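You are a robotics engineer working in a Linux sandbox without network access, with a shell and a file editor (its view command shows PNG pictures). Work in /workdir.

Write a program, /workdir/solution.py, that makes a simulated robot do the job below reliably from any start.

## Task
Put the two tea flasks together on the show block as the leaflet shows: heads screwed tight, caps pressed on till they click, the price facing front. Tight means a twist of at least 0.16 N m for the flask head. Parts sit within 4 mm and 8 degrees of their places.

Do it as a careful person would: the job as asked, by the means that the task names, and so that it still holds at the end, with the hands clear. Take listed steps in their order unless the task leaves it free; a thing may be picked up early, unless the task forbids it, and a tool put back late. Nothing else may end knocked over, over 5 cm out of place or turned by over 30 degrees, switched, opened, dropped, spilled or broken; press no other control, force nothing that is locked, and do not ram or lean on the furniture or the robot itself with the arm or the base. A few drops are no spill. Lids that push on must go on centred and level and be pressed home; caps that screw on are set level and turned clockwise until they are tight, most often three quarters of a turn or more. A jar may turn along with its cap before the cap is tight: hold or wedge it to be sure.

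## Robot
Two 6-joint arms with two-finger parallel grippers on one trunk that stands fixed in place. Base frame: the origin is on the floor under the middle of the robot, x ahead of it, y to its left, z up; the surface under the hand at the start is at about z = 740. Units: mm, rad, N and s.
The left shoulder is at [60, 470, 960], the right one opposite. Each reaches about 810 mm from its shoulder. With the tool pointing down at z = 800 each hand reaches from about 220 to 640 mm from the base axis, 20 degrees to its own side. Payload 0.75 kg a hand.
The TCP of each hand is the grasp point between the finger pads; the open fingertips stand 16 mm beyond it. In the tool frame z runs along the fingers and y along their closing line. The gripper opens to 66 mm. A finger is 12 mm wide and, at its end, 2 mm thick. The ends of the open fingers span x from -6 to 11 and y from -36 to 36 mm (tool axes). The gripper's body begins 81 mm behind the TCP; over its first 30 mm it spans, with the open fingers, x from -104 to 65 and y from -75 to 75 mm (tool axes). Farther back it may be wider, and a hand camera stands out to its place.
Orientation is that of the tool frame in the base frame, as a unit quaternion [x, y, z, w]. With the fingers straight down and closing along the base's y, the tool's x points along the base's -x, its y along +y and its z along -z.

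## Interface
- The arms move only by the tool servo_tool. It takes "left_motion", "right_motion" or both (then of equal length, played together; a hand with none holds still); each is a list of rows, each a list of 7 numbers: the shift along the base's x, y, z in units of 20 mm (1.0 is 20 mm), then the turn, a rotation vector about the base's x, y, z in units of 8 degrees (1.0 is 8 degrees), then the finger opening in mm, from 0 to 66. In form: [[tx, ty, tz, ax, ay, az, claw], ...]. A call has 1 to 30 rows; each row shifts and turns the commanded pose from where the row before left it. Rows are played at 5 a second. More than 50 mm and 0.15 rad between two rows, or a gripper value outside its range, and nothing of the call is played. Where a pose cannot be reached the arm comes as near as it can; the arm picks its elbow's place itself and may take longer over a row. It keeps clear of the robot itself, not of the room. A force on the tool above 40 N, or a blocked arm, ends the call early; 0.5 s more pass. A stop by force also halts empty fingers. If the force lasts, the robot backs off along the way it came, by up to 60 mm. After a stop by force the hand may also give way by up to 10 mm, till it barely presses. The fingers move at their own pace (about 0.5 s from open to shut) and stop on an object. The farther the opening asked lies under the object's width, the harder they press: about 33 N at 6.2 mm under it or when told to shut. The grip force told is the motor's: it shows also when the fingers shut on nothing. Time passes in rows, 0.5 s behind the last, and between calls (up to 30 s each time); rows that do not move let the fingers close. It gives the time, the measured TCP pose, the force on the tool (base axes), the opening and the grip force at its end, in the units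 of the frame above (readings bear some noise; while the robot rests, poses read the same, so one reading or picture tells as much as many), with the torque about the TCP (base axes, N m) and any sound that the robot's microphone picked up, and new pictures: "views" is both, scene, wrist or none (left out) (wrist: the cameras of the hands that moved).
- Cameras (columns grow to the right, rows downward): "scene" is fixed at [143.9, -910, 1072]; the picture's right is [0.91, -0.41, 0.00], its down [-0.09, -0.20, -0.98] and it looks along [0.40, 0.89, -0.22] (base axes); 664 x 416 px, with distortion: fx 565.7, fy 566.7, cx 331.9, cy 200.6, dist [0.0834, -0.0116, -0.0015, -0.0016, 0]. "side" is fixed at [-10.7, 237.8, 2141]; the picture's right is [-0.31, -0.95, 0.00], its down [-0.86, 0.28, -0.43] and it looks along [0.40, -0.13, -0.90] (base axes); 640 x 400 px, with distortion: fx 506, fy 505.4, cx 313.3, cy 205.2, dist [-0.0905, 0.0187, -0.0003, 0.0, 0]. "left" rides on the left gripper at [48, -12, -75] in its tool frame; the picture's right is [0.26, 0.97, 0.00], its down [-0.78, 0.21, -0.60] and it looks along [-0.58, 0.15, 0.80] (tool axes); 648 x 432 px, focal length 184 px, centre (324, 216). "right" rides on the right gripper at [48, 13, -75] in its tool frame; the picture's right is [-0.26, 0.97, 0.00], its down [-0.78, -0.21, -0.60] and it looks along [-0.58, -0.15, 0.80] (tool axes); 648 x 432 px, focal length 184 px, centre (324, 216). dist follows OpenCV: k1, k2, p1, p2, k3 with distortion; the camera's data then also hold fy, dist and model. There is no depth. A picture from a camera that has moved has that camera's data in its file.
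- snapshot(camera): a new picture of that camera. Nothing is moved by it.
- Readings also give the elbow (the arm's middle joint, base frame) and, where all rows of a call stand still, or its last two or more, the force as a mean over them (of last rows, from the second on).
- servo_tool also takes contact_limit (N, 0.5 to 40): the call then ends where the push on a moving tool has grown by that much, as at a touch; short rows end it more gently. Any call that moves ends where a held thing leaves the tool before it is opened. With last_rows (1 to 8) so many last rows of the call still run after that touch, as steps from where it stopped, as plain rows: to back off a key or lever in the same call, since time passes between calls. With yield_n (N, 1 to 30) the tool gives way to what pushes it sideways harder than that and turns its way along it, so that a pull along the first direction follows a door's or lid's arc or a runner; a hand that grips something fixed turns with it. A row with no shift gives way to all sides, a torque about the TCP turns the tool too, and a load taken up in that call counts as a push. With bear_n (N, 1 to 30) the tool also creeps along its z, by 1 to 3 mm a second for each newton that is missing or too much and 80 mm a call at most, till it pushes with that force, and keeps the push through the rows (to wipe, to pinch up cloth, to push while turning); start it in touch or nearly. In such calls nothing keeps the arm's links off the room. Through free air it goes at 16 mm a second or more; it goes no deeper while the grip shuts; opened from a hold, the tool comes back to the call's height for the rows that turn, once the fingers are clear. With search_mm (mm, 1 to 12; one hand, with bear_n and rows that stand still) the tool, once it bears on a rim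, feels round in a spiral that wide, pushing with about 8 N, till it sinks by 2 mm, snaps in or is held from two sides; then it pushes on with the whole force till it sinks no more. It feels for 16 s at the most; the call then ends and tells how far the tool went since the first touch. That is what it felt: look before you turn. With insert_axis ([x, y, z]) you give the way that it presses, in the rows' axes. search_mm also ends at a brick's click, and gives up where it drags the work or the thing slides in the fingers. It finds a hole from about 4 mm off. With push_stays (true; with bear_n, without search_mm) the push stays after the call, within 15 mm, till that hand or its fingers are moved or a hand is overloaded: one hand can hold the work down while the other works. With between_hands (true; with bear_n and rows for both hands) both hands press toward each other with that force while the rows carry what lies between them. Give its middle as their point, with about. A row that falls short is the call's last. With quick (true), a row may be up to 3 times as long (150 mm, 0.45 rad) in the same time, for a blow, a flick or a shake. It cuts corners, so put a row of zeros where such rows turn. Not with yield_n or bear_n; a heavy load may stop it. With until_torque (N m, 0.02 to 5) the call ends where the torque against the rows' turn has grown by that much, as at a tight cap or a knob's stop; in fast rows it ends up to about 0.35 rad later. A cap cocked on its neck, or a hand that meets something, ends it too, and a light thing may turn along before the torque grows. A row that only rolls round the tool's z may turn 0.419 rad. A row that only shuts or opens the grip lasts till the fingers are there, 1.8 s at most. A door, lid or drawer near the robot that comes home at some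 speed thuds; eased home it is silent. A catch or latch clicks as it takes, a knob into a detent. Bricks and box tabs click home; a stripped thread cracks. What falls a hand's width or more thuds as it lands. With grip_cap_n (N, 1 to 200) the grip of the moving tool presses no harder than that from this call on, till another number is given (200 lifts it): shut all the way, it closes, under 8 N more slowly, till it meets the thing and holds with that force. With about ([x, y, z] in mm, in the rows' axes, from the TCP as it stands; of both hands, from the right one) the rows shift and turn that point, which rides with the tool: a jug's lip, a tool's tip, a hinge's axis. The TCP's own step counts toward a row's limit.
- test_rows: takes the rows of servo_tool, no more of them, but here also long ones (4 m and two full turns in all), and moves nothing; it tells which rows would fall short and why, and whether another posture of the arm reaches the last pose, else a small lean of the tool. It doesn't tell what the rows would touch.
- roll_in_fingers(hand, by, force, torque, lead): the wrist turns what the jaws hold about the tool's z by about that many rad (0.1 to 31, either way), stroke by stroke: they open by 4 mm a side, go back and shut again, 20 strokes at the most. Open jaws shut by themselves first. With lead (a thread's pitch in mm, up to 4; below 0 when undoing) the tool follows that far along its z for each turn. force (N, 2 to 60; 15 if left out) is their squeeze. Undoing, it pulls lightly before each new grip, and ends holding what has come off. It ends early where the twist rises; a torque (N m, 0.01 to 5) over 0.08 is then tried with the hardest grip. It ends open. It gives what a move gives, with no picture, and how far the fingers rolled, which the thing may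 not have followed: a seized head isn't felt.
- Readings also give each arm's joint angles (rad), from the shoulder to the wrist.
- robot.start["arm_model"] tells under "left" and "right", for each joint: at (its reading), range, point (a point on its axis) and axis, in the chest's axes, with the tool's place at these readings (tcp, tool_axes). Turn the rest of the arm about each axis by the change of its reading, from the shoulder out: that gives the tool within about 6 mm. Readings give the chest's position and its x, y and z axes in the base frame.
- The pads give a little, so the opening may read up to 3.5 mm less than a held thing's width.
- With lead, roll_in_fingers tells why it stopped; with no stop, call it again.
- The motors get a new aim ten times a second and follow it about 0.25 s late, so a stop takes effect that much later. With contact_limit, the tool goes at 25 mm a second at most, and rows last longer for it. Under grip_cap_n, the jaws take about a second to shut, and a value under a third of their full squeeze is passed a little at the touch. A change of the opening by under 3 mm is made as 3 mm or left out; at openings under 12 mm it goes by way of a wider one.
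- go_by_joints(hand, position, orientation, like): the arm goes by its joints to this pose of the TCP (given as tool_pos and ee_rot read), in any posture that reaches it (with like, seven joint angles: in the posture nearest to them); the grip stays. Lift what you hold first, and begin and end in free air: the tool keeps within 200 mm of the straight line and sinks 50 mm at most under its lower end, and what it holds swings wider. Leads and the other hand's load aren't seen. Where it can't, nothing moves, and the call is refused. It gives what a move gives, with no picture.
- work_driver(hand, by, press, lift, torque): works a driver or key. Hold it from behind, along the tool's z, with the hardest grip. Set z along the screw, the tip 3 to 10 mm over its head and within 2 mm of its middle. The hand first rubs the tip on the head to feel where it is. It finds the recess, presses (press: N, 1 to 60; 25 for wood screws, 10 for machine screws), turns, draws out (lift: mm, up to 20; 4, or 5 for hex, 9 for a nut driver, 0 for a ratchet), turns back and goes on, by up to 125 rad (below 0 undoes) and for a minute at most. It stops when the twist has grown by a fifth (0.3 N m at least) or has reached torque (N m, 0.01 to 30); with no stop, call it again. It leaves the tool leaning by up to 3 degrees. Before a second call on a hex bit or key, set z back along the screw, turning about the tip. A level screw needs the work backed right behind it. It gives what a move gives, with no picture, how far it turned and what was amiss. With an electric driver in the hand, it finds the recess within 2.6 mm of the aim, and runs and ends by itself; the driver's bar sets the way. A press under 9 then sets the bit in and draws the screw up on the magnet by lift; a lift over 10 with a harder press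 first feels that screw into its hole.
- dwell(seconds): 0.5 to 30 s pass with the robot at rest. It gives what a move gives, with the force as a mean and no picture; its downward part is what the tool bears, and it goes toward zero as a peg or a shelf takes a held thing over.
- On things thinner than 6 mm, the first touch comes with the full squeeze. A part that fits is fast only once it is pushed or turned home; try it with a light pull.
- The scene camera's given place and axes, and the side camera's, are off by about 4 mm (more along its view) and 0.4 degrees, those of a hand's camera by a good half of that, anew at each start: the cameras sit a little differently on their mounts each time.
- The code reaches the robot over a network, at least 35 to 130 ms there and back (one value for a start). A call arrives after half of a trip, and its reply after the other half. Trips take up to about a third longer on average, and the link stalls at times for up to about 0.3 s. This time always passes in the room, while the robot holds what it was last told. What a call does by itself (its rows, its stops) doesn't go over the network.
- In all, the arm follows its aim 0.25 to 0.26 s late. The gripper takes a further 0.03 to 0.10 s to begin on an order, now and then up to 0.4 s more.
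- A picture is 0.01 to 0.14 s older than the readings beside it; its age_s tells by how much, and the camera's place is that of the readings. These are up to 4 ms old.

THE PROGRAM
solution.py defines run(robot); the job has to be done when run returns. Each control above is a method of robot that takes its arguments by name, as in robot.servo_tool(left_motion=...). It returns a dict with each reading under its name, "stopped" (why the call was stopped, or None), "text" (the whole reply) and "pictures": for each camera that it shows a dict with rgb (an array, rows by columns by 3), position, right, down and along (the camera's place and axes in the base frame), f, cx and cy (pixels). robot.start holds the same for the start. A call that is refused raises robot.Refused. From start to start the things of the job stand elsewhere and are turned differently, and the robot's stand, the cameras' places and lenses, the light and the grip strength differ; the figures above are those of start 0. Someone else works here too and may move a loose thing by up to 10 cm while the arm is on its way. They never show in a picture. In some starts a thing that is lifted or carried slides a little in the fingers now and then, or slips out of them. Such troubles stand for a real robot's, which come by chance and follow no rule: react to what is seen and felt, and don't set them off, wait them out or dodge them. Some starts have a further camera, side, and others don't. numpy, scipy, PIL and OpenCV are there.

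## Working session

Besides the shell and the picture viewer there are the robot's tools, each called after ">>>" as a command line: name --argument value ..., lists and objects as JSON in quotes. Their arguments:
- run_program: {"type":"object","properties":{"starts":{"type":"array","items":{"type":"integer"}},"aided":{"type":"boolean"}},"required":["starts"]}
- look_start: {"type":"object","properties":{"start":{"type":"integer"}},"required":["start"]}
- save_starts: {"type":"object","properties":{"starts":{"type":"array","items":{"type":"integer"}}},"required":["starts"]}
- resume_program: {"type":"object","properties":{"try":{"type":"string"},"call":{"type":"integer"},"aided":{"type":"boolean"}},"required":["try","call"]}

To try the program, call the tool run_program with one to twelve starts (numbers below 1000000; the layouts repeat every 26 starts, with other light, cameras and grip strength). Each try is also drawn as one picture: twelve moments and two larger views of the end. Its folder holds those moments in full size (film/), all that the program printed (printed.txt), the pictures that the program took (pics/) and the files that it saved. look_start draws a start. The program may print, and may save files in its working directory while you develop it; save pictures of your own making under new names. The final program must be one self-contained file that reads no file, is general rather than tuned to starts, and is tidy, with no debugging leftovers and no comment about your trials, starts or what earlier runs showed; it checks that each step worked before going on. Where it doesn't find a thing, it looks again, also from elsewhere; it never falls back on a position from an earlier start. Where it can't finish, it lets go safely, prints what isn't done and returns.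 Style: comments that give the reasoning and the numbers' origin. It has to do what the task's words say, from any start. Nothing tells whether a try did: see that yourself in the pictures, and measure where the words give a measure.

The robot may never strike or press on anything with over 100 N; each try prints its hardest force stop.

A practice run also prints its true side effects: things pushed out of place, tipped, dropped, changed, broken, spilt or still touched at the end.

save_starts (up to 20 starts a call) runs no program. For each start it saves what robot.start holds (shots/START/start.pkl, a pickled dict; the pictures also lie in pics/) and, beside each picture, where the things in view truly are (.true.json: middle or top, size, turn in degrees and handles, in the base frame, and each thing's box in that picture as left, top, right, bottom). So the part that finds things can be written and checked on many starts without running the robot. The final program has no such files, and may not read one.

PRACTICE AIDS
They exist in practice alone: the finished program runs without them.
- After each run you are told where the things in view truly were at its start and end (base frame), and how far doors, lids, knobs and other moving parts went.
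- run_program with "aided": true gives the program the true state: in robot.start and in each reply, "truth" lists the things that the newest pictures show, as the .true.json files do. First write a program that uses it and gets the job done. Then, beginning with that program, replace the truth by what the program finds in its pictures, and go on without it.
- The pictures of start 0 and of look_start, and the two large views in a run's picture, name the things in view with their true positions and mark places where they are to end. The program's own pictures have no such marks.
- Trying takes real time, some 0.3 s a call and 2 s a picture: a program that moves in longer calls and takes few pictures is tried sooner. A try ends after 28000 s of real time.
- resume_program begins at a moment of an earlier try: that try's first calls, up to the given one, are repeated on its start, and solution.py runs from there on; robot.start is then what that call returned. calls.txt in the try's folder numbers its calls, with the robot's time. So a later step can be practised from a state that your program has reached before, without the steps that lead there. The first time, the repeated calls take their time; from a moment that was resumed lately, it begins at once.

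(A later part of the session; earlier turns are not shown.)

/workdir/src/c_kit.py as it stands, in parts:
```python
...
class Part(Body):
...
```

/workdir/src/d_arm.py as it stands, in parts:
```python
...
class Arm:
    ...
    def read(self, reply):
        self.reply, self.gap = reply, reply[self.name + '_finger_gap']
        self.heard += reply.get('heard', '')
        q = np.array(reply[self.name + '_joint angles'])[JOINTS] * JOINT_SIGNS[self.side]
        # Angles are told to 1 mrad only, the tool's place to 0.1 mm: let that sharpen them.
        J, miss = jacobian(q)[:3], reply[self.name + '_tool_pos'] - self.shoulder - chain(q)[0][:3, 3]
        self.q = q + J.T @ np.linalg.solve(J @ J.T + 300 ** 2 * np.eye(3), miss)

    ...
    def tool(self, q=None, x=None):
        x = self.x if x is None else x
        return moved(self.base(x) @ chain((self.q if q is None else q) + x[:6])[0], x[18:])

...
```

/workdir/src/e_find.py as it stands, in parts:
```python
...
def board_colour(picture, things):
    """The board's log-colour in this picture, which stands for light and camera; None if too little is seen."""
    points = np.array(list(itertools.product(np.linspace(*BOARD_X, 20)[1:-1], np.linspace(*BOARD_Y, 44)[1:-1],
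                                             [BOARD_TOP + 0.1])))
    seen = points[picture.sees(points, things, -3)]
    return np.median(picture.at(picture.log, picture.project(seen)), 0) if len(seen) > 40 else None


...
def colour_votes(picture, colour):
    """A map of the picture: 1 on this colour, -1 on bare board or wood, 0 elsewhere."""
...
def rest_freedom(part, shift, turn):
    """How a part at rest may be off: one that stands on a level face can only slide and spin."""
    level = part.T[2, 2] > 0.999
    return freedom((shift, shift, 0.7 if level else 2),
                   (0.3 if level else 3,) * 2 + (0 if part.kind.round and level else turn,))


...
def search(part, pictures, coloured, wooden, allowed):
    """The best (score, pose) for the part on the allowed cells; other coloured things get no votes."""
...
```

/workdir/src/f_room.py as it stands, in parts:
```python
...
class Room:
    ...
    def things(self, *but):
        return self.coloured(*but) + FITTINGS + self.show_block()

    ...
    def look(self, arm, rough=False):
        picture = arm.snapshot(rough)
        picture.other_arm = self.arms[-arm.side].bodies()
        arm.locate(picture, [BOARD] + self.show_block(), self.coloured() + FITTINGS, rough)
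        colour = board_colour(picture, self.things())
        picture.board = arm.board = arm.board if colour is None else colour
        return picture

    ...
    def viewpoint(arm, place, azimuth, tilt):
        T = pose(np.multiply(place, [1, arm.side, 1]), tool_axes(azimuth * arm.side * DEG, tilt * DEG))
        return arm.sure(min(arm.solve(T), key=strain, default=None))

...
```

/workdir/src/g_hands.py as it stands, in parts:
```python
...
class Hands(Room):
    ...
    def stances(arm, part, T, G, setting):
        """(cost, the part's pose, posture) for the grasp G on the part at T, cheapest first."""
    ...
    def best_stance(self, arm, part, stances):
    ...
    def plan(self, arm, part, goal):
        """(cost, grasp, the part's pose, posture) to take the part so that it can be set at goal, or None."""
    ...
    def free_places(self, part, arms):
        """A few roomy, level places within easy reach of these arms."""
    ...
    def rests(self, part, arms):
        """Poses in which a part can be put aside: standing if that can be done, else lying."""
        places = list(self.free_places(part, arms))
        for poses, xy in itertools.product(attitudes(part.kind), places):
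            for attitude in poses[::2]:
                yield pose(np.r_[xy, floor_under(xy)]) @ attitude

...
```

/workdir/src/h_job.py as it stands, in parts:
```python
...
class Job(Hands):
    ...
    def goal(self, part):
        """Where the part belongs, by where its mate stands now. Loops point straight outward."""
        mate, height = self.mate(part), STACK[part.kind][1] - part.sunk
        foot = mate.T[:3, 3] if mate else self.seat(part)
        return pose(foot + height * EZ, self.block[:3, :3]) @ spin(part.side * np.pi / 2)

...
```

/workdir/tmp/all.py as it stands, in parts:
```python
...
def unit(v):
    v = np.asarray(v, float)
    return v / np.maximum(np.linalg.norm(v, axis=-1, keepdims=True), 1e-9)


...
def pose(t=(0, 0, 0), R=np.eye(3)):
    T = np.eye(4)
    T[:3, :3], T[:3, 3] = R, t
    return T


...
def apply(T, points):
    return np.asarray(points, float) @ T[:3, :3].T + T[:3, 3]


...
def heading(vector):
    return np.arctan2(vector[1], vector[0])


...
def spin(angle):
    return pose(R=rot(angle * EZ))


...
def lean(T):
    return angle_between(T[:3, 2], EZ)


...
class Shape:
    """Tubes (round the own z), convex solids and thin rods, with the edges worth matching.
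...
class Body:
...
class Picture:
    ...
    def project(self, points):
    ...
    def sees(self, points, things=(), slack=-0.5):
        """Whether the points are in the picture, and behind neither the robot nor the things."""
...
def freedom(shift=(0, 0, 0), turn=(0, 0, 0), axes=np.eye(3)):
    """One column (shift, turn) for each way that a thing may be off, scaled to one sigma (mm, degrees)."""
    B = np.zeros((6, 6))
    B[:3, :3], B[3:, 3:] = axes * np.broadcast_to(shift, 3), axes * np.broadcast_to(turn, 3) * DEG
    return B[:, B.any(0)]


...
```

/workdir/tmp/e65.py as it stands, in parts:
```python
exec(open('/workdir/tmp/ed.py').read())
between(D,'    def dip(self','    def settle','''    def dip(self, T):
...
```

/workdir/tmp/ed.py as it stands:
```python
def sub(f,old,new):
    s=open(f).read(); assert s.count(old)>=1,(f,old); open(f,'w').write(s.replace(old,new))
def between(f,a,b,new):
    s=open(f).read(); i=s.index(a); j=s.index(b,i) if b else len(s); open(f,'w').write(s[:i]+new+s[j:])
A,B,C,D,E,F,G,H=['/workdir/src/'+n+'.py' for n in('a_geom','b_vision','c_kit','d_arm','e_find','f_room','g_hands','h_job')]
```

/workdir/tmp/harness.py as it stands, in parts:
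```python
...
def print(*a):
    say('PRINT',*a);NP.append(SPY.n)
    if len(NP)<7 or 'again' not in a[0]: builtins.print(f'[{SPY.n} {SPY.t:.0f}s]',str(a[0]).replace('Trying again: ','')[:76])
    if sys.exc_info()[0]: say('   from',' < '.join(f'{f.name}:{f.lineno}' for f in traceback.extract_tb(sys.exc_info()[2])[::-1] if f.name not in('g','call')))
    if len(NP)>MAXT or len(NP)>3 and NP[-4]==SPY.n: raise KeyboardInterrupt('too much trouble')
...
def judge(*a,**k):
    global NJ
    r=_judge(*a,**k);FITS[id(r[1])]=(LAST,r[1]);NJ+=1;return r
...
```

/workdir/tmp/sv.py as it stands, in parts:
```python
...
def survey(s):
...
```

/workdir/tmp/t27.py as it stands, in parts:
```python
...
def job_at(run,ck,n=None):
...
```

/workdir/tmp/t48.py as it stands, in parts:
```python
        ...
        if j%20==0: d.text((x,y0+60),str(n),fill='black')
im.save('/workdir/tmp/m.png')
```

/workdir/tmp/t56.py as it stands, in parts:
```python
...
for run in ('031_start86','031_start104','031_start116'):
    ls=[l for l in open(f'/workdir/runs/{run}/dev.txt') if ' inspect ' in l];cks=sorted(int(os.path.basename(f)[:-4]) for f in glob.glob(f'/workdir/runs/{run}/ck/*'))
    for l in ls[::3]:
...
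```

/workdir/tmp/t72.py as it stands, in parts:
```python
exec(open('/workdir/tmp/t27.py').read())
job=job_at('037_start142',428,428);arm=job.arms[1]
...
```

```bash
cd /workdir; cat src/e_find.py
```

```text
# ----------------------------------------------------------------------------
# Finding a part: its colour votes for places, and its edges decide.
# ----------------------------------------------------------------------------
CELL = 4.0
GRID = np.stack(np.meshgrid(np.arange(-380, 290, CELL), np.arange(-580, 581, CELL), indexing='ij'), -1)


def beyond(xy, x_range, y_range):
    """How far places lie outside a rectangle along x and along y; negative inside."""
    return np.abs(xy - [np.mean(x_range), np.mean(y_range)]) - [np.ptp(x_range) / 2, np.ptp(y_range) / 2]


def floor_under(xy):
    z = np.where(beyond(xy, BOARD_X, BOARD_Y).max(-1) < 0, BOARD_TOP, TABLE_TOP)
    for stand in STANDS.values():
        z = np.where(np.linalg.norm(xy - stand[:2], axis=-1) < 25, BOARD_TOP + 8, z)
    return np.where(beyond(xy, BLOCK_X, BLOCK_Y).max(-1) < 0, BLOCK_TOP, z)


def board_colour(picture, things):
    """The board's log-colour in this picture, which stands for light and camera; None if too little is seen."""
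    points = np.array(list(itertools.product(np.linspace(*BOARD_X, 20)[1:-1], np.linspace(*BOARD_Y, 44)[1:-1],
                                             [BOARD_TOP + 0.1])))
    seen = points[picture.sees(points, things, -3)]
    return np.median(picture.at(picture.log, picture.project(seen)), 0) if len(seen) > 40 else None


@functools.lru_cache(24)
def colour_votes(picture, colour):
    """A map of the picture: 1 on this colour, -1 on bare board or wood, 0 elsewhere."""
    r, g, b = np.moveaxis(picture.log - picture.board, 2, 0)
    light, warm, green = (r + g + b) / 3, r - b, g - (r + b) / 2
    # The limits lie midway between the colours' clusters, measured against the board under many lights.
    bare = ((light > -0.35) & (np.abs(warm) < 0.06) & (np.abs(green) < 0.04)
            | (light > -0.2) & (warm > 0.47) & (np.abs(green - 0.05) < 0.07))
    own = {'black': light < -0.65, 'green': (green > 0.15) & (warm < 0.52), 'yellow': (green > 0.16) & (warm > 0.6),
           'steel': (np.abs(green - 0.02) < 0.08) & (warm < 0.62),
           'red': (green < -0.08) | (light > -0.2) & (green < 0.02)}[colour]
    return np.where(bare, -1, own).astype(np.float32)


def covered(picture, things):
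    """A map of the picture: where it shows the robot or one of these things."""
    pixels = np.stack(np.meshgrid(*(np.arange(1, n, 3) for n in picture.size)), -1)
    rays = np.c_[(pixels.reshape(-1, 2) - picture.centre) / picture.f, np.ones(pixels.size // 2)] @ picture.T[:3, :3].T
    ends = picture.eye + rays * ((picture.eye[2] - TABLE_TOP) / np.maximum(-rays[:, 2:], 0.1))
    known = ~picture.sees(ends, things, -2.5)
    return cv2.resize(known.reshape(pixels.shape[:2]).astype(np.uint8), tuple(picture.size),
                      interpolation=cv2.INTER_NEAREST) > 0


def attitudes(kind):
    """The ways that a part can rest, as lists of poses over the point under its middle."""
    headings = [rot(a * DEG * EZ) for a in range(0, 360, 15)]
    if kind is SIGN:
        return [[pose(R=R) for R in headings if R[0, 0] > 0]]
    if kind is RING:
        return [[pose(R=R) for R in headings]]
    # On its side a part leans from its widest rim down to its foot.
    foot = kind.shape.tubes[0][1]
    over = rot((np.pi / 2 - np.arcsin((kind.width / 2 - foot) / kind.height)) * EY)
    return [[pose()], [pose(R=R) @ pose((-kind.height / 2, 0, foot), over) for R in headings]]


def restings(kind, xy, attitude):
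    """The poses that the part may have at this place: near the board's edge it may lean over it."""
    outside = beyond(xy, BOARD_X, BOARD_Y)
    out, radius = outside.max(), kind.shape.tubes[0][1] if kind.round else 0
    if not -6 < out < radius + 6 or attitude[2, 2] < 0.9:
        return [pose(np.r_[xy, floor_under(xy)]) @ attitude]
    outward = np.eye(3)[outside.argmax()] * np.sign(xy[outside.argmax()])
    tilt = np.arcsin(min((BOARD_TOP - TABLE_TOP) / (radius + max(out, 0) + 1e-6), 1))
    leaning = pose(np.r_[xy, TABLE_TOP + radius * np.sin(tilt)] - outward * np.sin(tilt) * kind.height / 2,
                   rot(tilt * np.cross(EZ, outward)))
    return [T @ attitude for T, possible in ((pose(np.r_[xy, BOARD_TOP]), out < 8), (leaning, kind.round),
                                             (pose(np.r_[xy, TABLE_TOP]), out > radius - 6)) if possible]


def rest_freedom(part, shift, turn):
    """How a part at rest may be off: one that stands on a level face can only slide and spin."""
    level = part.T[2, 2] > 0.999
    return freedom((shift, shift, 0.7 if level else 2),
                   (0.3 if level else 3,) * 2 + (0 if part.kind.round and level else turn,))


def judge(part, pictures, things, free, about=None, outlines_first=True):
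    """Lay the part on the edges near its pose: (score, pose). The score is the share of its edges
    that are found, less where its colour is missing; true poses get about 0.7, others under 0.45."""
    fit = Fit(pictures, [part], things, part.middle if about is None else about, free, ((8, outlines_first), (3, False)))
    T = spun_like(fit.move @ part.T, part.T) if part.kind.round else fit.move @ part.T
    points = apply(T, part.kind.inside)
    votes = np.concatenate([p.at(colour_votes(p, part.colour), p.project(points[p.sees(points, things)]))
                            for p in pictures])
    colour = votes.sum() / (np.abs(votes).sum() + 0.1 * len(votes) + 1)
    if part.offered and part.kind in (HEAD, CAP):
        colour = 2 * votes.sum() / (len(votes) + 1) - 0.7   # a bare neck has like edges, but a third of the colour
    elif part.offered and part.kind is STRAINER:
        colour = 1                                          # its rim mirrors whatever is round it
    elif part.placed and not (votes < 0).any():
        colour = max(colour, 0.5)                           # of a flask, often just the steel neck is in sight
    elif part.kind is STRAINER and unit(part.middle - pictures[0].eye) @ T[:3, 2] > 0.6:
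        colour = max(colour, 0.45)                          # its underside mirrors the board
    return fit.total / (fit.count + 10) * min(colour + 0.3, 1), T


def best_of(sightings, enough=0.62):
    """The best of some (score, pose), which are worked out only until one is good enough."""
    best = 0, None
    for sighting in sightings:
        best = max(best, sighting, key=lambda s: s[0])
        if best[0] > enough:
            break
    return best


def sightings_near(part, pictures, things, free, spread=6):
    """Fits from the part's pose and, as one may catch on a shadow, from some places round it."""
    for by in np.vstack([np.zeros(3), circle(spread, 0, 5)]):
        for outlines_first in (True, False):
            yield judge(part.at(shifted(part.T, by)), pictures, things, free, outlines_first=outlines_first)


def by_loop(ring, pictures, things):
    """(score, pose) of a ring spun to where its loop is seen; its circles fit however it is spun."""
    poses = [ring.T @ spin(a * DEG) for a in range(0, 360, 4)]
    points, votes = np.vstack([apply(T, LOOP.inside[:40]) for T in poses]), 0
    for picture in pictures:
        yellow = picture.at(colour_votes(picture, 'yellow'), picture.project(points)) > 0.3
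        votes += (np.where(yellow, 1, -0.5) * picture.sees(points, things)).reshape(len(poses), -1).sum(1)
    free, foot, band = freedom(0.7, (0, 0, 4), ring.T[:3, :3]), ring.T[:3, 3], Body(Shape(RING.shape.tubes), ring.T)
    score, T = best_of(judge(Part(LOOP, 0, 'yellow', poses[k]), pictures, things + [band], free, foot)
                       for k in np.argsort(-votes)[:4] if votes[k] > 8)
    if score <= 0.35:
        return score, ring.T
    # The whole ring then shows how much of the loop's offset is the ring's play.
    return score, Fit(pictures, [Body(YELLOW_RING, T)], things, foot, free, ((8, False), (3, False))).move @ T


def search(part, pictures, coloured, wooden, allowed):
    """The best (score, pose) for the part on the allowed cells; other coloured things get no votes."""
    if not allowed.any():
        return 0, None
    kind, floor, things = part.kind, floor_under(GRID), coloured + wooden
    maps = [np.minimum(colour_votes(picture, part.colour), ~covered(picture, coloured)) for picture in pictures]

    @functools.lru_cache(None)
    def layer(level):
        points = np.dstack([GRID, floor + level * 2 * CELL + 3])
        uvs = [picture.project(points) for picture in pictures]
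        votes = sum(p.at(m, uv) * p.shows(uv) for p, m, uv in zip(pictures, maps, uvs))
        return np.pad(votes, 25)

    def rough_sightings(poses):
        scores = np.zeros((len(poses), *floor.shape), np.float32)
        for score, attitude in zip(scores, poses):
            for i, j, level in np.round((apply(attitude, kind.inside) - 3 * EZ) / [CELL, CELL, 2 * CELL]).astype(int):
                score += layer(max(level, 0))[25 + i:, 25 + j:][:floor.shape[0], :floor.shape[1]] / len(kind.inside)
        best = scores.max(0) * allowed
        for _ in range(4):
            i, j = np.unravel_index(best.argmax(), best.shape)
            if best[i, j] < 0.3:
                return
            best[np.linalg.norm(GRID - GRID[i, j], axis=2) < 45] = 0
            k = scores[:, i, j].argmax()
            # A colour blob hardly tells how a lying part is turned, nor its two ends apart.
            tries = poses[k % 2::2] if abs(poses[k][2, 2]) < 0.9 else [poses[k]]
            guesses = [part.at(T) for attitude in tries for T in restings(kind, GRID[i, j], attitude)]
            yield best_of((judge(guess, pictures, things, rest_freedom(guess, 5, 12)) for guess in guesses), 1)

    def sightings():
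        for poses in attitudes(kind):
            for score, T in rough_sightings(poses):
                yield score, T
                if score > 0.15:
                    yield from sightings_near(part.at(T), pictures, things, rest_freedom(part.at(T), 5, 12), 8)

    def has_room(T):
        return T is not None and all((thing.distance(apply(T, kind.inside), 1) < -1).mean() < 0.15 for thing in coloured)

    score, T = best_of(sighting for sighting in sightings() if has_room(sighting[1]))
    return score, by_loop(part.at(T), pictures, things)[1] if kind is RING and score else T
```

```bash
cd /workdir; grep -l "head does not sit\|head does not go in" runs/03[0-7]_start*/dev.txt; for f in $(grep -l "head does not sit" runs/03[0-7]_start*/dev.txt); do echo == $f; grep -B6 -A8 "head does not sit" $f | cut -c1-230 | head -34; done
```

```text
runs/030_start89/dev.txt
runs/031_start119/dev.txt
runs/031_start128/dev.txt
== runs/030_start89/dev.txt
[509 858s]   settle 4 [-0.7 -0.2 -0. ] [-0.2 -0.1 -0. ]
[510 858s]  held  0.67/1 gap 50.7 pad [ 1.1 -0.1 13.3] e-t [-2.6 -4.5  1.2] tilt 0/1 z906
[510 858s]  rest right flask True 0.67/0 e-t [ 0.3 -1.6  0. ] tilt 0/0 z764
[512 861s]  held  0.63/6 gap 50.7 pad [ 0.5  0.2 13.8] e-t [-1.4 -4.3  0.2] tilt 1/1 z891
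[514 863s]  held  0.64/6 gap 50.7 pad [-0.1  0.3 14.9] e-t [-1.1 -3.9 -0.9] tilt 3/1 z887
[517 867s]  seated right head False 0.76/1 (array([-0.5, -4. ,  1.1]), np.float64(0.2)) bo(1,1 z760 y-99 t0) fl(1,0 z764 y-142 t0) st(2,0 z852 y25 t0) ri(3,-11 z876 y-85 t0) he(1,0 z888 y-7 t0)
[517 867s] PRINT Trying again: the right head does not sit right.
[517 867s]    from insert:143 < advance:339 < work:391
[521 875s] == right head  [] pics 152
[521 875s]  plan right right head to [ 15.8 -59.6 888. ] cost 0.5 tilt 45 world tilt 45 az 50 [ 6.5  8.3  9.5  3.1  5.8 -3.5]
[523 880s]  rest right head True 0.72/1 e-t [-1.  -3.9  0.7] tilt 0/0 z888
[525 882s]  rest right head True 0.72/1 e-t [-1.1 -4.   0.7] tilt 0/0 z888
[527 885s]  rest right head True 0.68/1 e-t [-1.1 -4.2  0.5] tilt 0/0 z888
[531 890s]  held  0.65/6 gap 50.4 pad [ 0.7  0.2 15.5] e-t [-1.8 -4.8 -0.1] tilt 1/1 z903
[531 890s] == right head  ['right'] pics 156
== runs/031_start119/dev.txt
[372 681s]  held  0.72/1 gap 50.5 pad [ 1.1 -0.1 13.4] e-t [-0.9 -1.3 -0.7] tilt 0/0 z902
[375 686s]  held  0.71/1 gap 50.5 pad [ 1.  -0.1 13.4] e-t [-0.6 -1.1 -0.6] tilt 1/1 z893
[377 688s]  held  0.71/1 gap 50.5 pad [ 1.1 -0.1 13.4] e-t [-1.  -1.7 -0.4] tilt 0/0 z894
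[380 693s]  held  0.71/1 gap 50.5 pad [ 1.  -0.1 13.4] e-t [-0.8 -1.6 -0.7] tilt 1/1 z893
[383 698s]  held  0.68/1 gap 50.5 pad [ 1.1 -0.1 13.3] e-t [-0.6 -0.9 -0.7] tilt 2/2 z888
[386 704s]  seated left head False 0.72/7 (array([-4.4,  1.1, -0.6]), np.float64(0.2)) bo(-0,-1 z760 y27 t0) fl(-0,-1 z764 y-31 t0) st(-1,-0 z852 y94 t0) ri(-0,10 z876 y83 t0) he(-0,-1 z888 y-70 t0)
[386 704s] PRINT Trying again: the left head does not sit right.
[386 704s]    from insert:151 < advance:347 < work:399
[390 713s] == left head  [] pics 116
[390 713s]  plan right left head to [ 19.5  56.8 888. ] cost 3.6 tilt 60 world tilt 60 az 30 [ 7.5  9.8  8.3 -6.1  3.3  6.5]
[392 719s]  rest left head True 0.70/1 e-t [-0.5 -0.2 -0.2] tilt 0/0 z888
[394 721s]  rest left head True 0.67/1 e-t [-0.7 -0.  -0.1] tilt 0/0 z888
[396 724s]  rest left head True 0.63/3 e-t [4.2 0.9 0.7] tilt 0/0 z888
[400 729s]  held  0.62/10 gap 50.2 pad [ 2.7  0.1 14.9] e-t [ 0.5  0.8 -0.9] tilt 3/1 z904
[400 729s] == left head  ['right'] pics 120
== runs/031_start128/dev.txt
[447 752s]  held  0.67/1 gap 50.5 pad [ 1.  -0.  14.7] e-t [-1.4 -2.6 -0.4] tilt 1/1 z907
[447 752s]  rest right flask True 0.67/0 e-t [ 0.8 -1.5  0. ] tilt 0/0 z764
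[449 754s]  held  0.71/1 gap 50.5 pad [ 1.1  0.  14.5] e-t [-1.1 -2.4 -0. ] tilt 2/1 z894
[451 756s]  held  0.72/1 gap 50.5 pad [ 0.9 -0.  14.5] e-t [-0.6 -3.  -0.5] tilt 1/2 z892
[454 761s]  held  0.66/1 gap 50.4 pad [ 1.2 -0.1 14.4] e-t [-1.6 -3.4  0.4] tilt 1/2 z888
[457 765s]  seated right head False 0.74/1 (array([-2.3, -2.9, -0.3]), np.float64(0.3)) bo(-0,-1 z760 y-69 t0) fl(-0,-1 z764 y-79 t0) st(1,0 z852 y57 t0) ri(1,-11 z876 y-86 t0) he(-0,-1 z888 y1 t0)
[457 765s] PRINT Trying again: the right head does not sit right.
[457 765s]    from insert:151 < advance:347 < work:399
[461 774s] == right head  [] pics 134
[461 774s]  plan right right head to [ 17.3 -60.5 888. ] cost 0.5 tilt 45 world tilt 45 az 50 [ 6.7  8.4  9.5  2.7  5.7 -3.8]
[463 778s]  rest right head True 0.75/1 e-t [-0.9 -2.6 -0. ] tilt 0/0 z888
[465 780s]  rest right head True 0.75/1 e-t [-1.1 -2.7  0.1] tilt 0/0 z888
[466 782s]   settle 1 [ 0.1 -0.2  1.9] [ 0.1 -0.3  0. ]
[468 784s]  rest right head True 0.67/1 e-t [-1.1 -2.6 -0.2] tilt 0/0 z888
[472 789s]  held  0.69/1 gap 50.7 pad [ 1.9 -0.  15.2] e-t [-2.1 -3.   0.5] tilt 1/0 z902
```

```bash
cd /workdir; grep -n "strainer" runs/038_start152/dev.txt | tail -22 | cut -c1-200; ls runs/038_start152/fits | tail -5
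```

```text
381:[607 1223s]  spot right strainer True 0.72/1 e-t [ 0.1  1.6 -0. ] tilt 0/0 z740
382:[607 1223s] == right strainer  [] pics 208
383:[607 1223s]  plan right right strainer to [ 16.3 -58.6 851.6] cost 0.5 tilt 45 world tilt 45 az 60 [ 9.   4.4 22.4 -2.2 -3.7  1.8]
384:[609 1230s]  rest right strainer False 0.00/12 e-t [ 0.1  1.6 -0. ] tilt 0/0 z740
385:[609 1230s]  spot right strainer False 0.30/76 
386:[609 1230s] == right strainer  [] pics 209
387:[612 1239s]  spot right strainer False 0.00/25 
388:[614 1243s]  spot right strainer False 0.00/25 
389:[616 1249s]  spot right strainer False 0.25/125 
390:[618 1259s]  spot right strainer False 0.25/113 
391:[620 1270s]  spot right strainer True 0.71/8 e-t [0.1 1.8 0.2] tilt 0/0 z740
392:[620 1270s] == right strainer  [] pics 214
393:[620 1270s]  plan right right strainer to [ 16.3 -58.6 851.6] cost 0.5 tilt 45 world tilt 45 az 60 [ 9.   4.4 22.4 -2.2 -3.7  1.8]
394:[622 1277s]  rest right strainer False 0.01/12 e-t [0.1 1.8 0.2] tilt 0/0 z740
395:[622 1277s]  spot right strainer False 0.35/76 
396:[622 1277s] == right strainer  [] pics 215
397:[625 1286s]  spot right strainer False 0.00/37 
398:[627 1290s]  spot right strainer False 0.00/37 
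399:[629 1297s]  spot right strainer False 0.24/113 
400:[631 1306s]  spot right strainer False 0.24/113 
401:[633 1318s]  spot right strainer True 0.71/10 e-t [0.1 1.7 0.1] tilt 0/0 z740
402:[637 1327s] PRINT Given up: the right strainer failed again and again. Not done: right strainer, left head, right head, left cap, right cap, price sign.
0510_187.jpg
0513_188.jpg
0570_189.jpg
0583_190.jpg
0622_191.jpg
```

```bash
cd /workdir; cat > tmp/t73.py <<'E'
exec(open('/workdir/tmp/t27.py').read())
job=job_at('038_start152',607,609);arm=job.arms[-1];p=job.parts[STRAINER,-1]
pic=job.look(arm)
f=Fit([pic],[p],job.things(p),p.middle,rest_freedom(p,3,4),((8,True),(3,False)));print(f.total/(f.count+10),f.count)
pts=apply(p.T,p.kind.inside);uv=pic.project(pts[pic.sees(pts,job.things(p))])
v=pic.at(colour_votes(pic,'steel'),uv);print(len(v),(v>.3).sum(),(v<-.3).sum())
l=pic.at(pic.log,uv)-pic.board;r,g,b=l.T
print(np.percentile((r+g+b)/3,[5,25,50,75,95]),np.percentile(r-b,[5,25,50,75,95]),np.percentile(g-(r+b)/2,[5,25,50,75,95]))
lo=np.maximum(uv.min(0)-70,0).astype(int);hi=(uv.max(0)+70).astype(int)
im=pic.rgb[lo[1]:hi[1],lo[0]:hi[0],::-1];cv=np.repeat((colour_votes(pic,'steel')[lo[1]:hi[1],lo[0]:hi[0],None]*127+128).astype(np.uint8),3,2)
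cv2.imwrite('tmp/m.png',cv2.resize(np.hstack([im,cv]),None,fx=2,fy=2))
E
python3 tmp/t73.py
```

```text
0.654672136677472 161
150 42 105
[-1.6  -0.13 -0.06 -0.02  0.01] [0.15 0.47 0.49 0.56 0.6 ] [-0.01  0.05  0.06  0.07  0.08][ WARN:0@0.618] global loadsave.cpp:1063 imwrite_ Unsupported depth image for selected encoder is fallbacked to CV_8U.
```

View /workdir/tmp/m.png

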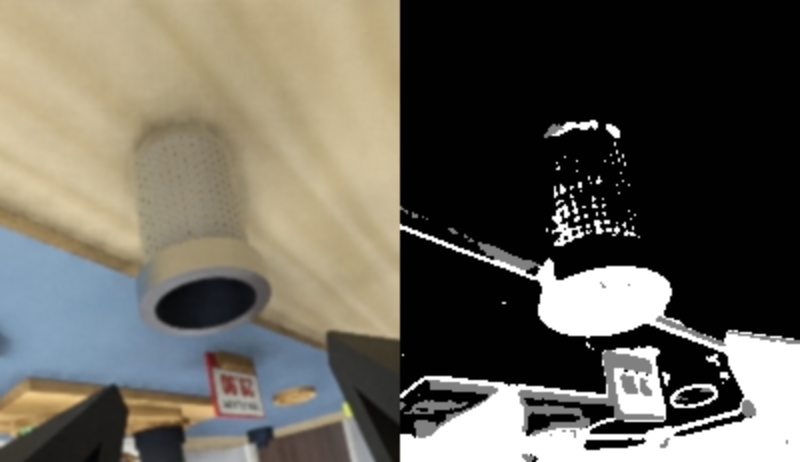

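```bash
cd /workdir; grep -B2 "sits oddly" runs/03[5-8]_start*/dev.txt | grep "held raised" | cut -c1-170; ls runs/038_start156/ck | sort -n | tr '\n' ' '; echo; ls runs/037_start147/ck | sort -n | tr '\n' ' '
```

```text
runs/037_start147/dev.txt-[238 431s]  held raised 0.41/150 gap 38.8 pad [ 2.3  0.2 49.9] e-t [-0.9 -0.2 -0.6] tilt 0/0 z799
runs/037_start150/dev.txt-[395 705s]  held raised 0.34/150 gap 39.0 pad [ 2.2  0.1 49.7] e-t [ 1.7 -2.1 -1.4] tilt 0/0 z793
runs/038_start142/dev.txt-[453 763s]  held raised 0.30/150 gap 39.3 pad [ 0.4  1.4 49.4] e-t [ 0.1  0.5 -1. ] tilt 0/0 z794
runs/038_start156/dev.txt-[558 982s]  held raised 0.42/150 gap 38.8 pad [ 1.  -1.5 49.3] e-t [-1.2  1.  -1.2] tilt 0/0 z796
runs/038_start167/dev.txt-[421 696s]  held raised 0.26/150 gap 38.8 pad [ 0.7  2.3 47.8] e-t [-0.1 -0.5 -1. ] tilt 0/0 z793
22.pkl 36.pkl 41.pkl 51.pkl 71.pkl 84.pkl 89.pkl 100.pkl 135.pkl 147.pkl 153.pkl 163.pkl 201.pkl 213.pkl 219.pkl 233.pkl 266.pkl 281.pkl 286.pkl 296.pkl 334.pkl 347.pkl 352.pkl 362.pkl 401.pkl 413.pkl 418.pkl 420.pkl 423.pkl 426.pkl 439.pkl 441.pkl 448.pkl 450.pkl 464.pkl 513.pkl 527.pkl 533.pkl 543.pkl 546.pkl 559.pkl 603.pkl 607.pkl 609.pkl 622.pkl 628.pkl 639.pkl 669.pkl 673.pkl 678.pkl 681.pkl 683.pkl 691.pkl 702.pkl 734.pkl 737.pkl 743.pkl 749.pkl 755.pkl 761.pkl 767.pkl 
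22.pkl 33.pkl 54.pkl 66.pkl 83.pkl 95.pkl 106.pkl 118.pkl 134.pkl 147.pkl 169.pkl 188.pkl 202.pkl 214.pkl 225.pkl 239.pkl 258.pkl 271.pkl 282.pkl 424.pkl 428.pkl 438.pkl 451.pkl 579.pkl 592.pkl 607.pkl 619.pkl 635.pkl 647.pkl 660.pkl 676.pkl 695.pkl 
```

```bash
cd /workdir; cat > tmp/t74.py <<'E'
exec(open('/workdir/tmp/t27.py').read())
ims=[]
for run,n in (('037_start147',238),('037_start150',395),('038_start142',453),('038_start156',558),('038_start167',421)):
    cks=sorted(int(os.path.basename(f)[:-4]) for f in glob.glob(f'/workdir/runs/{run}/ck/*'))
    ck=min(c for c in cks if c>=n)
    job=job_at(run,ck,n);arm=[a for a in job.arms.values() if a.held][0];p=arm.held
    pic=job.look(arm);job.things()
    f=Fit([pic],[p],job.things(p),p.middle,freedom((2,.6,2),(1,3,1),arm.tool()[:3,:3]),((8,False),(3,False)))
    pts=apply(p.T,p.kind.inside);uv=pic.project(pts[pic.sees(pts,job.things(p))])
    v=pic.at(colour_votes(pic,'steel'),uv);print(run,p.name,p.T[:3,3],round(f.total/(f.count+10),2),f.count,len(v),(v>.3).sum(),(v<-.3).sum())
    c=uv.mean(0).astype(int);lo=c-75;hi=c+75
    im=pic.rgb[lo[1]:hi[1],lo[0]:hi[0],::-1];cv=np.repeat((colour_votes(pic,'steel')[lo[1]:hi[1],lo[0]:hi[0],None]*127+128).astype(np.uint8),3,2)
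    ims.append(np.vstack([im,cv]).astype(np.uint8))
cv2.imwrite('tmp/m.png',cv2.resize(np.hstack(ims),None,fx=1.4,fy=1.4))
E
python3 tmp/t74.py
```

```text
Traceback (most recent call last):
  File "/workdir/tmp/t74.py", line 4, in <module>
    cks=sorted(int(os.path.basename(f)[:-4]) for f in glob.glob(f'/workdir/runs/{run}/ck/*'))
  File "/workdir/tmp/t74.py", line 4, in <genexpr>
    cks=sorted(int(os.path.basename(f)[:-4]) for f in glob.glob(f'/workdir/runs/{run}/ck/*'))
                   ^^
NameError: name 'os' is not defined. Did you forget to import 'os'?
```

View /workdir/tmp/m.png

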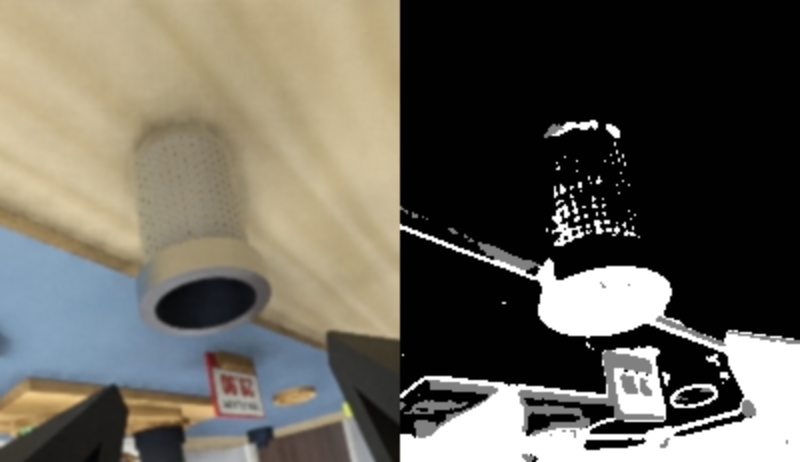

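```bash
cd /workdir; sed -i '1a import os' tmp/t74.py; python3 tmp/t74.py
```

```text
037_start147 right strainer [ 139.55 -415.1   798.36] 0.75 185 149 77 43
037_start150 right strainer [-258.49  -79.9   791.45] 0.75 182 149 78 62
038_start142 left strainer [-239.4   158.75  792.92] 0.74 187 150 69 61
038_start156 right strainer [-261.87  -78.82  794.82] 0.68 165 149 87 47
038_start167 left strainer [-260.38   39.5   791.88] 0.79 156 150 59 80
```

View /workdir/tmp/m.png

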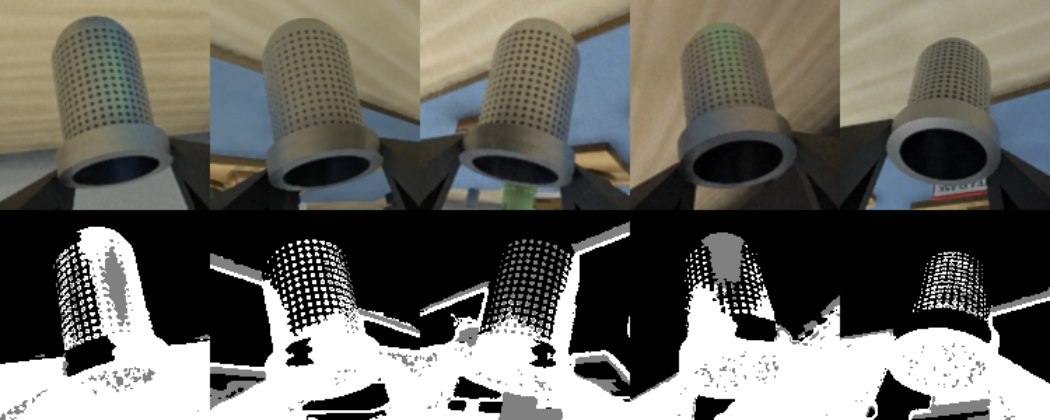

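```bash
cd /workdir; python3 - <<'E'
exec(open('/workdir/tmp/ed.py').read())
sub(E,'''    elif part.kind is STRAINER and unit(part.middle - pictures[0].eye) @ T[:3, 2] > 0.6:
        colour = max(colour, 0.45)                          # its underside mirrors the board
''','''    elif part.kind is STRAINER:
        colour = max(colour, 0.45)                          # it mirrors the board and the table
''')
E
cat tmp/t20.py | head -40; (time python3 tmp/t20.py) 2>&1 | tail -30 | cut -c1-200
```

```text
exec(open('/workdir/tmp/sv.py').read())
np.set_printoptions(precision=1,suppress=True,linewidth=200)
for s in [int(a) for a in sys.argv[1:]] or STARTS:
    pics,th,K=survey(s); t0=time.time()
    fit=[LEAFLET]+[Body(Shape(solids=[box((-200,175),(-700,700),(0,880))]),pose(-K))]+FITTINGS+SHOW_BLOCK
    for p in pics:
        p.other_arm=p.other; p.board=board_colour(p,fit)
        for _ in range(1):
            f=Fit([p],[BOARD]+SHOW_BLOCK,fit[:5],p.eye,freedom(2,0.7),((6,True),(3,False))); p.T=inv(f.move)@p.T
    parts=[];line=[]
    for kind in (FLASK,HEAD,BOOT,RING,CAP,SIGN,STRAINER):
        for side in ((0,) if kind is SIGN else (1,-1)):
            col={RING:'yellow',CAP:'yellow',STRAINER:'steel',SIGN:'red'}.get(kind) or ('black' if side>0 else 'green')
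            part=Part(kind,side,col)
            sc,part.T=search(part,[p for p in pics if p.side!=-side],fit[:2]+parts,fit[2:],GRID[...,1]*side>-30)
            if part.T is None: line.append(f'{part.name} NONE');continue
            parts.append(part)
            c=apply(part.T,kind.height/2*EZ+(10.5*EX if kind is RING else 0))
            _,_,tc,t=[x for x in th if x[0] is kind and x[1]==side][0]
            tilt=angle_between(part.T[:3,2],EZ)/DEG
            bad=kind is RING and abs(heading(part.T[:3,0]))>4*DEG or np.linalg.norm((c-tc)[:2])>3 or abs(tilt-t['tilt'])>4 or abs(c[2]-tc[2])>3
            if bad or sc<.55: line.append(f"{kind.name.split()[-1][:2]}{side} {sc*100:.0f}"+(f" !{c-tc} t{tilt:.0f}/{t['tilt']}" if bad else '')+(f' h{heading(part.T[:3,2])/DEG:.0f}' if tilt>45 else ''))
    print(s,f'{time.time()-t0:.0f}s',' '.join(line),flush=True)
26 6s 
27 13s 
28 8s 
29 7s 
30 9s si0 41 ![ 366.9 -297.1   -9. ] t0/0
31 10s si0 34 ![347.4 202.4  -8.1] t0/0
32 10s si0 34 ![396.   54.5  -8.3] t0/0
33 7s 
34 9s bo1 76 ![-0.4 -2.4  4.3] t16/16
35 31s 
36 22s si0 39 ![ 358.1 -193.3   -7.5] t0/0 st-1 58 ![-1.3 -0.2 -3. ] t85/85 h-4
37 24s fl-1 58 ![ 3.1 -0.2 -2.1] t1/0 bo1 70 ![1.2 1.2 0.5] t14/0 si0 39 ![ 347. -208.   -8.] t0/0
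38 9s 
39 13s 
40 28s fl1 67 ![ 3.5  0.9 -1.7] t0/0 bo1 68 ![ 1.6  2.6 -2.4] t14/0
41 12s bo-1 79 ![ 1.7 -1.2 -3.1] t10/10 ri-1 48 ![374.1 125.3 -15.7] t0/0 si0 40 ![346.8 195.5  -7.7] t0/0
42 8s 
43 16s si0 31 ![398.1 192.   -7.7] t0/0 st1 62 ![ 178.8 -229.6  -14.2] t95/0 h77
44 7s 
45 23s fl1 57 ![ 3.   0.5 -1.6] t0/0 bo1 67 ![ 1.5  1.7 -3.9] t12/12 si0 33 ![331.3 197.2  -8.6] t0/0 st1 60 ![ 1.5  1.3 -3.2] t0/0
46 8s 
47 10s fl1 66 ![ 3.5  1.1 -2.2] t0/0
48 11s si0 44 ![ 345.  -193.2   -7.8] t0/0
50 9s 

real	5m9.319s
user	6m42.973s
sys	0m4.445s
```

```bash
cd /workdir; grep -n "ring" runs/038_start171/dev.txt | head -30 | cut -c1-200; ls runs/038_start171/ck | sort -n | tr '\n' ' '
```

```text
7:[22 40s]  spot left carry ring True 0.68/2 e-t [-0.4  0.7 -0.3] tilt 0/0 yaw -0/0 z756
8:[22 40s]  spot right carry ring True 0.69/2 e-t [-0.4 -0.5 -0.5] tilt 0/0 yaw 0/0 z756
140:[233 416s] == left carry ring  [] pics 81
141:[235 421s]  plan left left carry ring to [ 12.2  62.4 876. ] cost 8.5 tilt 55 world tilt 55 az -50 [-5.4  7.8 17.8  7.2 -4.  -4.7]
142:[238 431s]  rest left carry ring True 0.63/2 e-t [-0.1 -0.1 -1.4] tilt 0/0 yaw -1/0 z756
143:[240 433s]  rest left carry ring True 0.59/5 e-t [-0.6  0.3 -1.4] tilt 0/0 yaw -1/0 z756
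144:[242 435s]  rest left carry ring True 0.48/5 e-t [-1.5  0.7 -1. ] tilt 1/0 yaw -3/0 z756
146:[246 441s] == left carry ring  ['left'] pics 85
149:[251 453s] == left carry ring  [] pics 86
150:[251 453s]  plan left left carry ring to [-240.  200.  740.] cost 3.4 tilt 0 world tilt 0 az -40 [-7.7  7.  15.7  0.1  9.  -0.8]
151:[251 453s]  plan left left carry ring to [-240.  200.  740.] cost 3.4 tilt 0 world tilt 0 az -50 [-7.7  7.  15.7  0.1  9.   0.9]
152:[251 453s]  plan left left carry ring to [-240.  200.  740.] cost 3.5 tilt 0 world tilt 0 az -50 [-7.7  7.  15.7  0.1  9.   0.9]
153:[251 453s]  plan left left carry ring to [-240.  200.  740.] cost 3.6 tilt 0 world tilt 0 az -50 [-7.7  7.  15.7  0.1  9.   0.9]
154:[251 453s]  plan left left carry ring to [-240.  200.  740.] cost 3.6 tilt 0 world tilt 0 az -130 [-7.9  6.8 16.1  0.1  8.8 14.7]
155:[251 453s]  plan left left carry ring to [-240.  200.  740.] cost 3.7 tilt 0 world tilt 0 az -130 [-7.9  6.8 16.1  0.1  8.8 14.7]
156:[251 453s]  plan left left carry ring to [-240.  200.  740.] cost 3.9 tilt 0 world tilt 0 az -130 [-7.9  6.8 16.1  0.1  8.8 14.7]
157:[251 453s]  plan left left carry ring to [-240.  200.  740.] cost 3.7 tilt 0 world tilt 0 az 30 [ -7.6   6.8  16.    0.1   8.8 -12.9]
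158:[251 453s]  plan left left carry ring to [-240.  200.  740.] cost 3.6 tilt 0 world tilt 0 az 20 [ -7.6   6.9  16.    0.1   8.9 -11.1]
159:[251 453s]  plan left left carry ring to [-240.  200.  740.] cost 3.5 tilt 0 world tilt 0 az 0 [-7.6  6.9 15.8  0.1  8.9 -7.7]
160:[251 453s]  plan left left carry ring to [-240.  200.  740.] cost 3.4 tilt 0 world tilt 0 az -10 [-7.6  7.  15.8  0.1  8.9 -6. ]
161:[251 453s]  plan left left carry ring to [-240.  200.  740.] cost 3.4 tilt 0 world tilt 0 az -30 [-7.7  7.  15.7  0.1  9.  -2.5]
162:[251 453s]  plan left left carry ring to [-300.  160.  740.] cost 3.4 tilt 0 world tilt 0 az -50 [-7.7  7.  15.7  0.1  9.   0.9]
163:[251 453s]  plan left left carry ring to [-300.  160.  740.] cost 3.4 tilt 0 world tilt 0 az -50 [-7.7  7.  15.7  0.1  9.   0.9]
164:[251 453s]  plan left left carry ring to [-300.  160.  740.] cost 3.5 tilt 0 world tilt 0 az -50 [-7.7  7.  15.7  0.1  9.   0.9]
165:[251 453s]  plan left left carry ring to [-300.  160.  740.] cost 3.6 tilt 0 world tilt 0 az -130 [-7.9  6.8 16.1  0.1  8.8 14.7]
166:[251 453s]  plan left left carry ring to [-300.  160.  740.] cost 3.6 tilt 0 world tilt 0 az -130 [-7.9  6.8 16.1  0.1  8.8 14.7]
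167:[251 453s]  plan left left carry ring to [-300.  160.  740.] cost 3.8 tilt 0 world tilt 0 az -130 [-7.9  6.8 16.1  0.1  8.8 14.7]
168:[251 453s]  plan left left carry ring to [-300.  160.  740.] cost 3.8 tilt 0 world tilt 0 az 40 [ -7.5   6.8  16.1   0.1   8.8 -14.6]
169:[251 453s]  plan left left carry ring to [-300.  160.  740.] cost 3.7 tilt 0 world tilt 0 az 30 [ -7.6   6.8  16.    0.1   8.8 -12.9]
170:[251 453s]  plan left left carry ring to [-300.  160.  740.] cost 3.6 tilt 0 world tilt 0 az 10 [-7.6  6.9 15.9  0.1  8.9 -9.4]
22.pkl 33.pkl 38.pkl 48.pkl 64.pkl 77.pkl 83.pkl 95.pkl 115.pkl 128.pkl 133.pkl 144.pkl 172.pkl 186.pkl 192.pkl 203.pkl 233.pkl 246.pkl 251.pkl 257.pkl 263.pkl 269.pkl 275.pkl 281.pkl 287.pkl 293.pkl 299.pkl 305.pkl 311.pkl 317.pkl 323.pkl 
```

```bash
cd /workdir; cat > tmp/t75.py <<'E'
exec(open('/workdir/tmp/sv.py').read())
np.set_printoptions(precision=1,suppress=True,linewidth=200)
pics,th,K=survey(43)
fit=[LEAFLET]+[Body(Shape(solids=[box((-200,175),(-700,700),(0,880))]),pose(-K))]+FITTINGS+SHOW_BLOCK
for p in pics:
    p.other_arm=p.other; p.board=board_colour(p,fit)
    f=Fit([p],[BOARD]+SHOW_BLOCK,fit[:5],p.eye,freedom(2,0.7),((6,True),(3,False))); p.T=inv(f.move)@p.T
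parts=[]
for kind in (FLASK,HEAD,BOOT,RING,CAP,SIGN,STRAINER):
    for side in ((0,) if kind is SIGN else (1,-1)):
        col={RING:'yellow',CAP:'yellow',STRAINER:'steel',SIGN:'red'}.get(kind) or ('black' if side>0 else 'green')
        part=Part(kind,side,col);ps=[p for p in pics if p.side!=-side]
        sc,part.T=search(part,ps,fit[:2]+parts,fit[2:],GRID[...,1]*side>-30)
        if kind is STRAINER:
            _,_,tc,t=[x for x in th if x[0] is kind and x[1]==side][0]
            print(part.name,sc,part.middle,tc,judge(part.at(pose(tc-[0,0,25])),ps,fit+parts,freedom(3,0.3))[0])
        if kind is SIGN: print(sc,part.middle)
        if part.T is not None: parts.append(part)
E
python3 tmp/t75.py; grep -h "spot.*sign" runs/03[67]_*/dev.txt | awk '{print $6,$7}' | sort | uniq -c | sort -k3 | head -8;  grep -h "spot.*strainer" runs/03[67]_*/dev.txt | awk '{print $6,$7}' | cut -d/ -f1| sort | uniq -c | head -30 | tr '\n' ' '
```

```text
0.3050268477683906 [250.6 192.  764.3]
left strainer 0.6186359327121241 [174.3 184.4 758.8] [ -4.5 414.  773. ] 0.524257085336758
right strainer 0.6411952350465319 [ 141.9 -415.3  772.1] [ 141.5 -415.   773. ] 0.6664199898839497
      1 True 0.61/28
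      1 True 0.66/1
      1 True 0.68/1
      2 True 0.71/1
      3 True 0.72/1
      4 True 0.73/1
      2 True 0.74/1
      2 True 0.75/1
      1 False 0.26       1 False 0.27       2 False 0.35       3 False 0.37       1 False 0.38       1 False 0.40       2 False 0.42       2 False 0.43       1 True 0.56       2 True 0.59       1 True 0.60       1 True 0.61       2 True 0.62       5 True 0.63       1 True 0.64       3 True 0.65       4 True 0.66       6 True 0.67       4 True 0.68       3 True 0.69       1 True 0.70       2 True 0.71       4 True 0.72       8 True 0.73       2 True 0.74       2 True 0.76       1 True 0.77 
```

```bash
cd /workdir; python3 - <<'E'
exec(open('/workdir/tmp/ed.py').read())
sub(E,'''    elif part.kind is STRAINER:
        colour = max(colour, 0.45)                          # it mirrors the board and the table
''','''    elif part.kind is STRAINER and (lean(T) < 45 * DEG or unit(part.middle - pictures[0].eye) @ T[:3, 2] > 0.6):
        colour = max(colour, 0.45)                          # its upright wall or its underside mirrors the ground
''')
sub(G,'''        """Poses in which a part can be put aside: standing if that can be done, else lying."""
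        places = list(self.free_places(part, arms))
''','''        """Poses in which a part can be put aside: standing if that can be done, else lying."""
        if part.kind is RING:                   # on its stand, the fingers can take it at a slant
            yield from (pose(np.add(STANDS[part.side], 8 * EZ)) @ spin(a * DEG) for a in (0, 45, -45))
        places = list(self.free_places(part, arms))
''')
E
python3 tmp/t75.py; cat > tmp/t76.py <<'E'
exec(open('/workdir/tmp/t27.py').read())
job=job_at('038_start171',251,251);arm=job.arms[1]
for a in job.arms.values(): a.q=job.viewpoint(a,*VIEWS[0])
ri=job.parts[RING,1];start=ri.T;print(start[:3,3])
for rest in itertools.islice(job.rests(ri,[arm]),4):
    ri.T=start;p=job.plan(arm,ri,rest)
    ri.T=rest;o=job.plan(arm,ri,job.goal(ri))
    print(rest[:3,3],p and (round(p[0],1),np.arccos(-p[1][2,2])/DEG),o and round(o[0],1))
    if p:
        ri.T=start;arm.held,arm.in_hand=ri,inv(p[1]);st=job.best_stance(arm,ri,job.stances(arm,ri,rest,p[1],True));print('   set',st and (st[0],heading(st[1][:3,0])/DEG));arm.held=None
E
python3 tmp/t76.py
```

```text
0.3050268477683906 [250.6 192.  764.3]
left strainer 0.6186359327121241 [174.3 184.4 758.8] [ -4.5 414.  773. ] 0.524257085336758
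right strainer 0.6411952350465319 [ 141.9 -415.3  772.1] [ 141.5 -415.   773. ] 0.6664199898839497
[-240.  200.  740.]
[-102.5  175.   756. ] (np.float64(1.9), np.float64(4.999999999999918)) 8.4
   set (np.float64(0.11883106619052888), np.float64(0.0))
[-102.5  175.   756. ] (np.float64(2.0), np.float64(9.999999999999975)) 5.6
   set (np.float64(0.11379526629902642), np.float64(45.00000000000001))
[-102.5  175.   756. ] (np.float64(2.0), np.float64(4.999999999999918)) 9.1
   set (np.float64(0.126969438513914), np.float64(-45.00000000000001))
[-240.  200.  740.] (np.float64(3.4), np.float64(0.0)) None
   set (np.float64(1.6882027716835695), np.float64(0.0))
```

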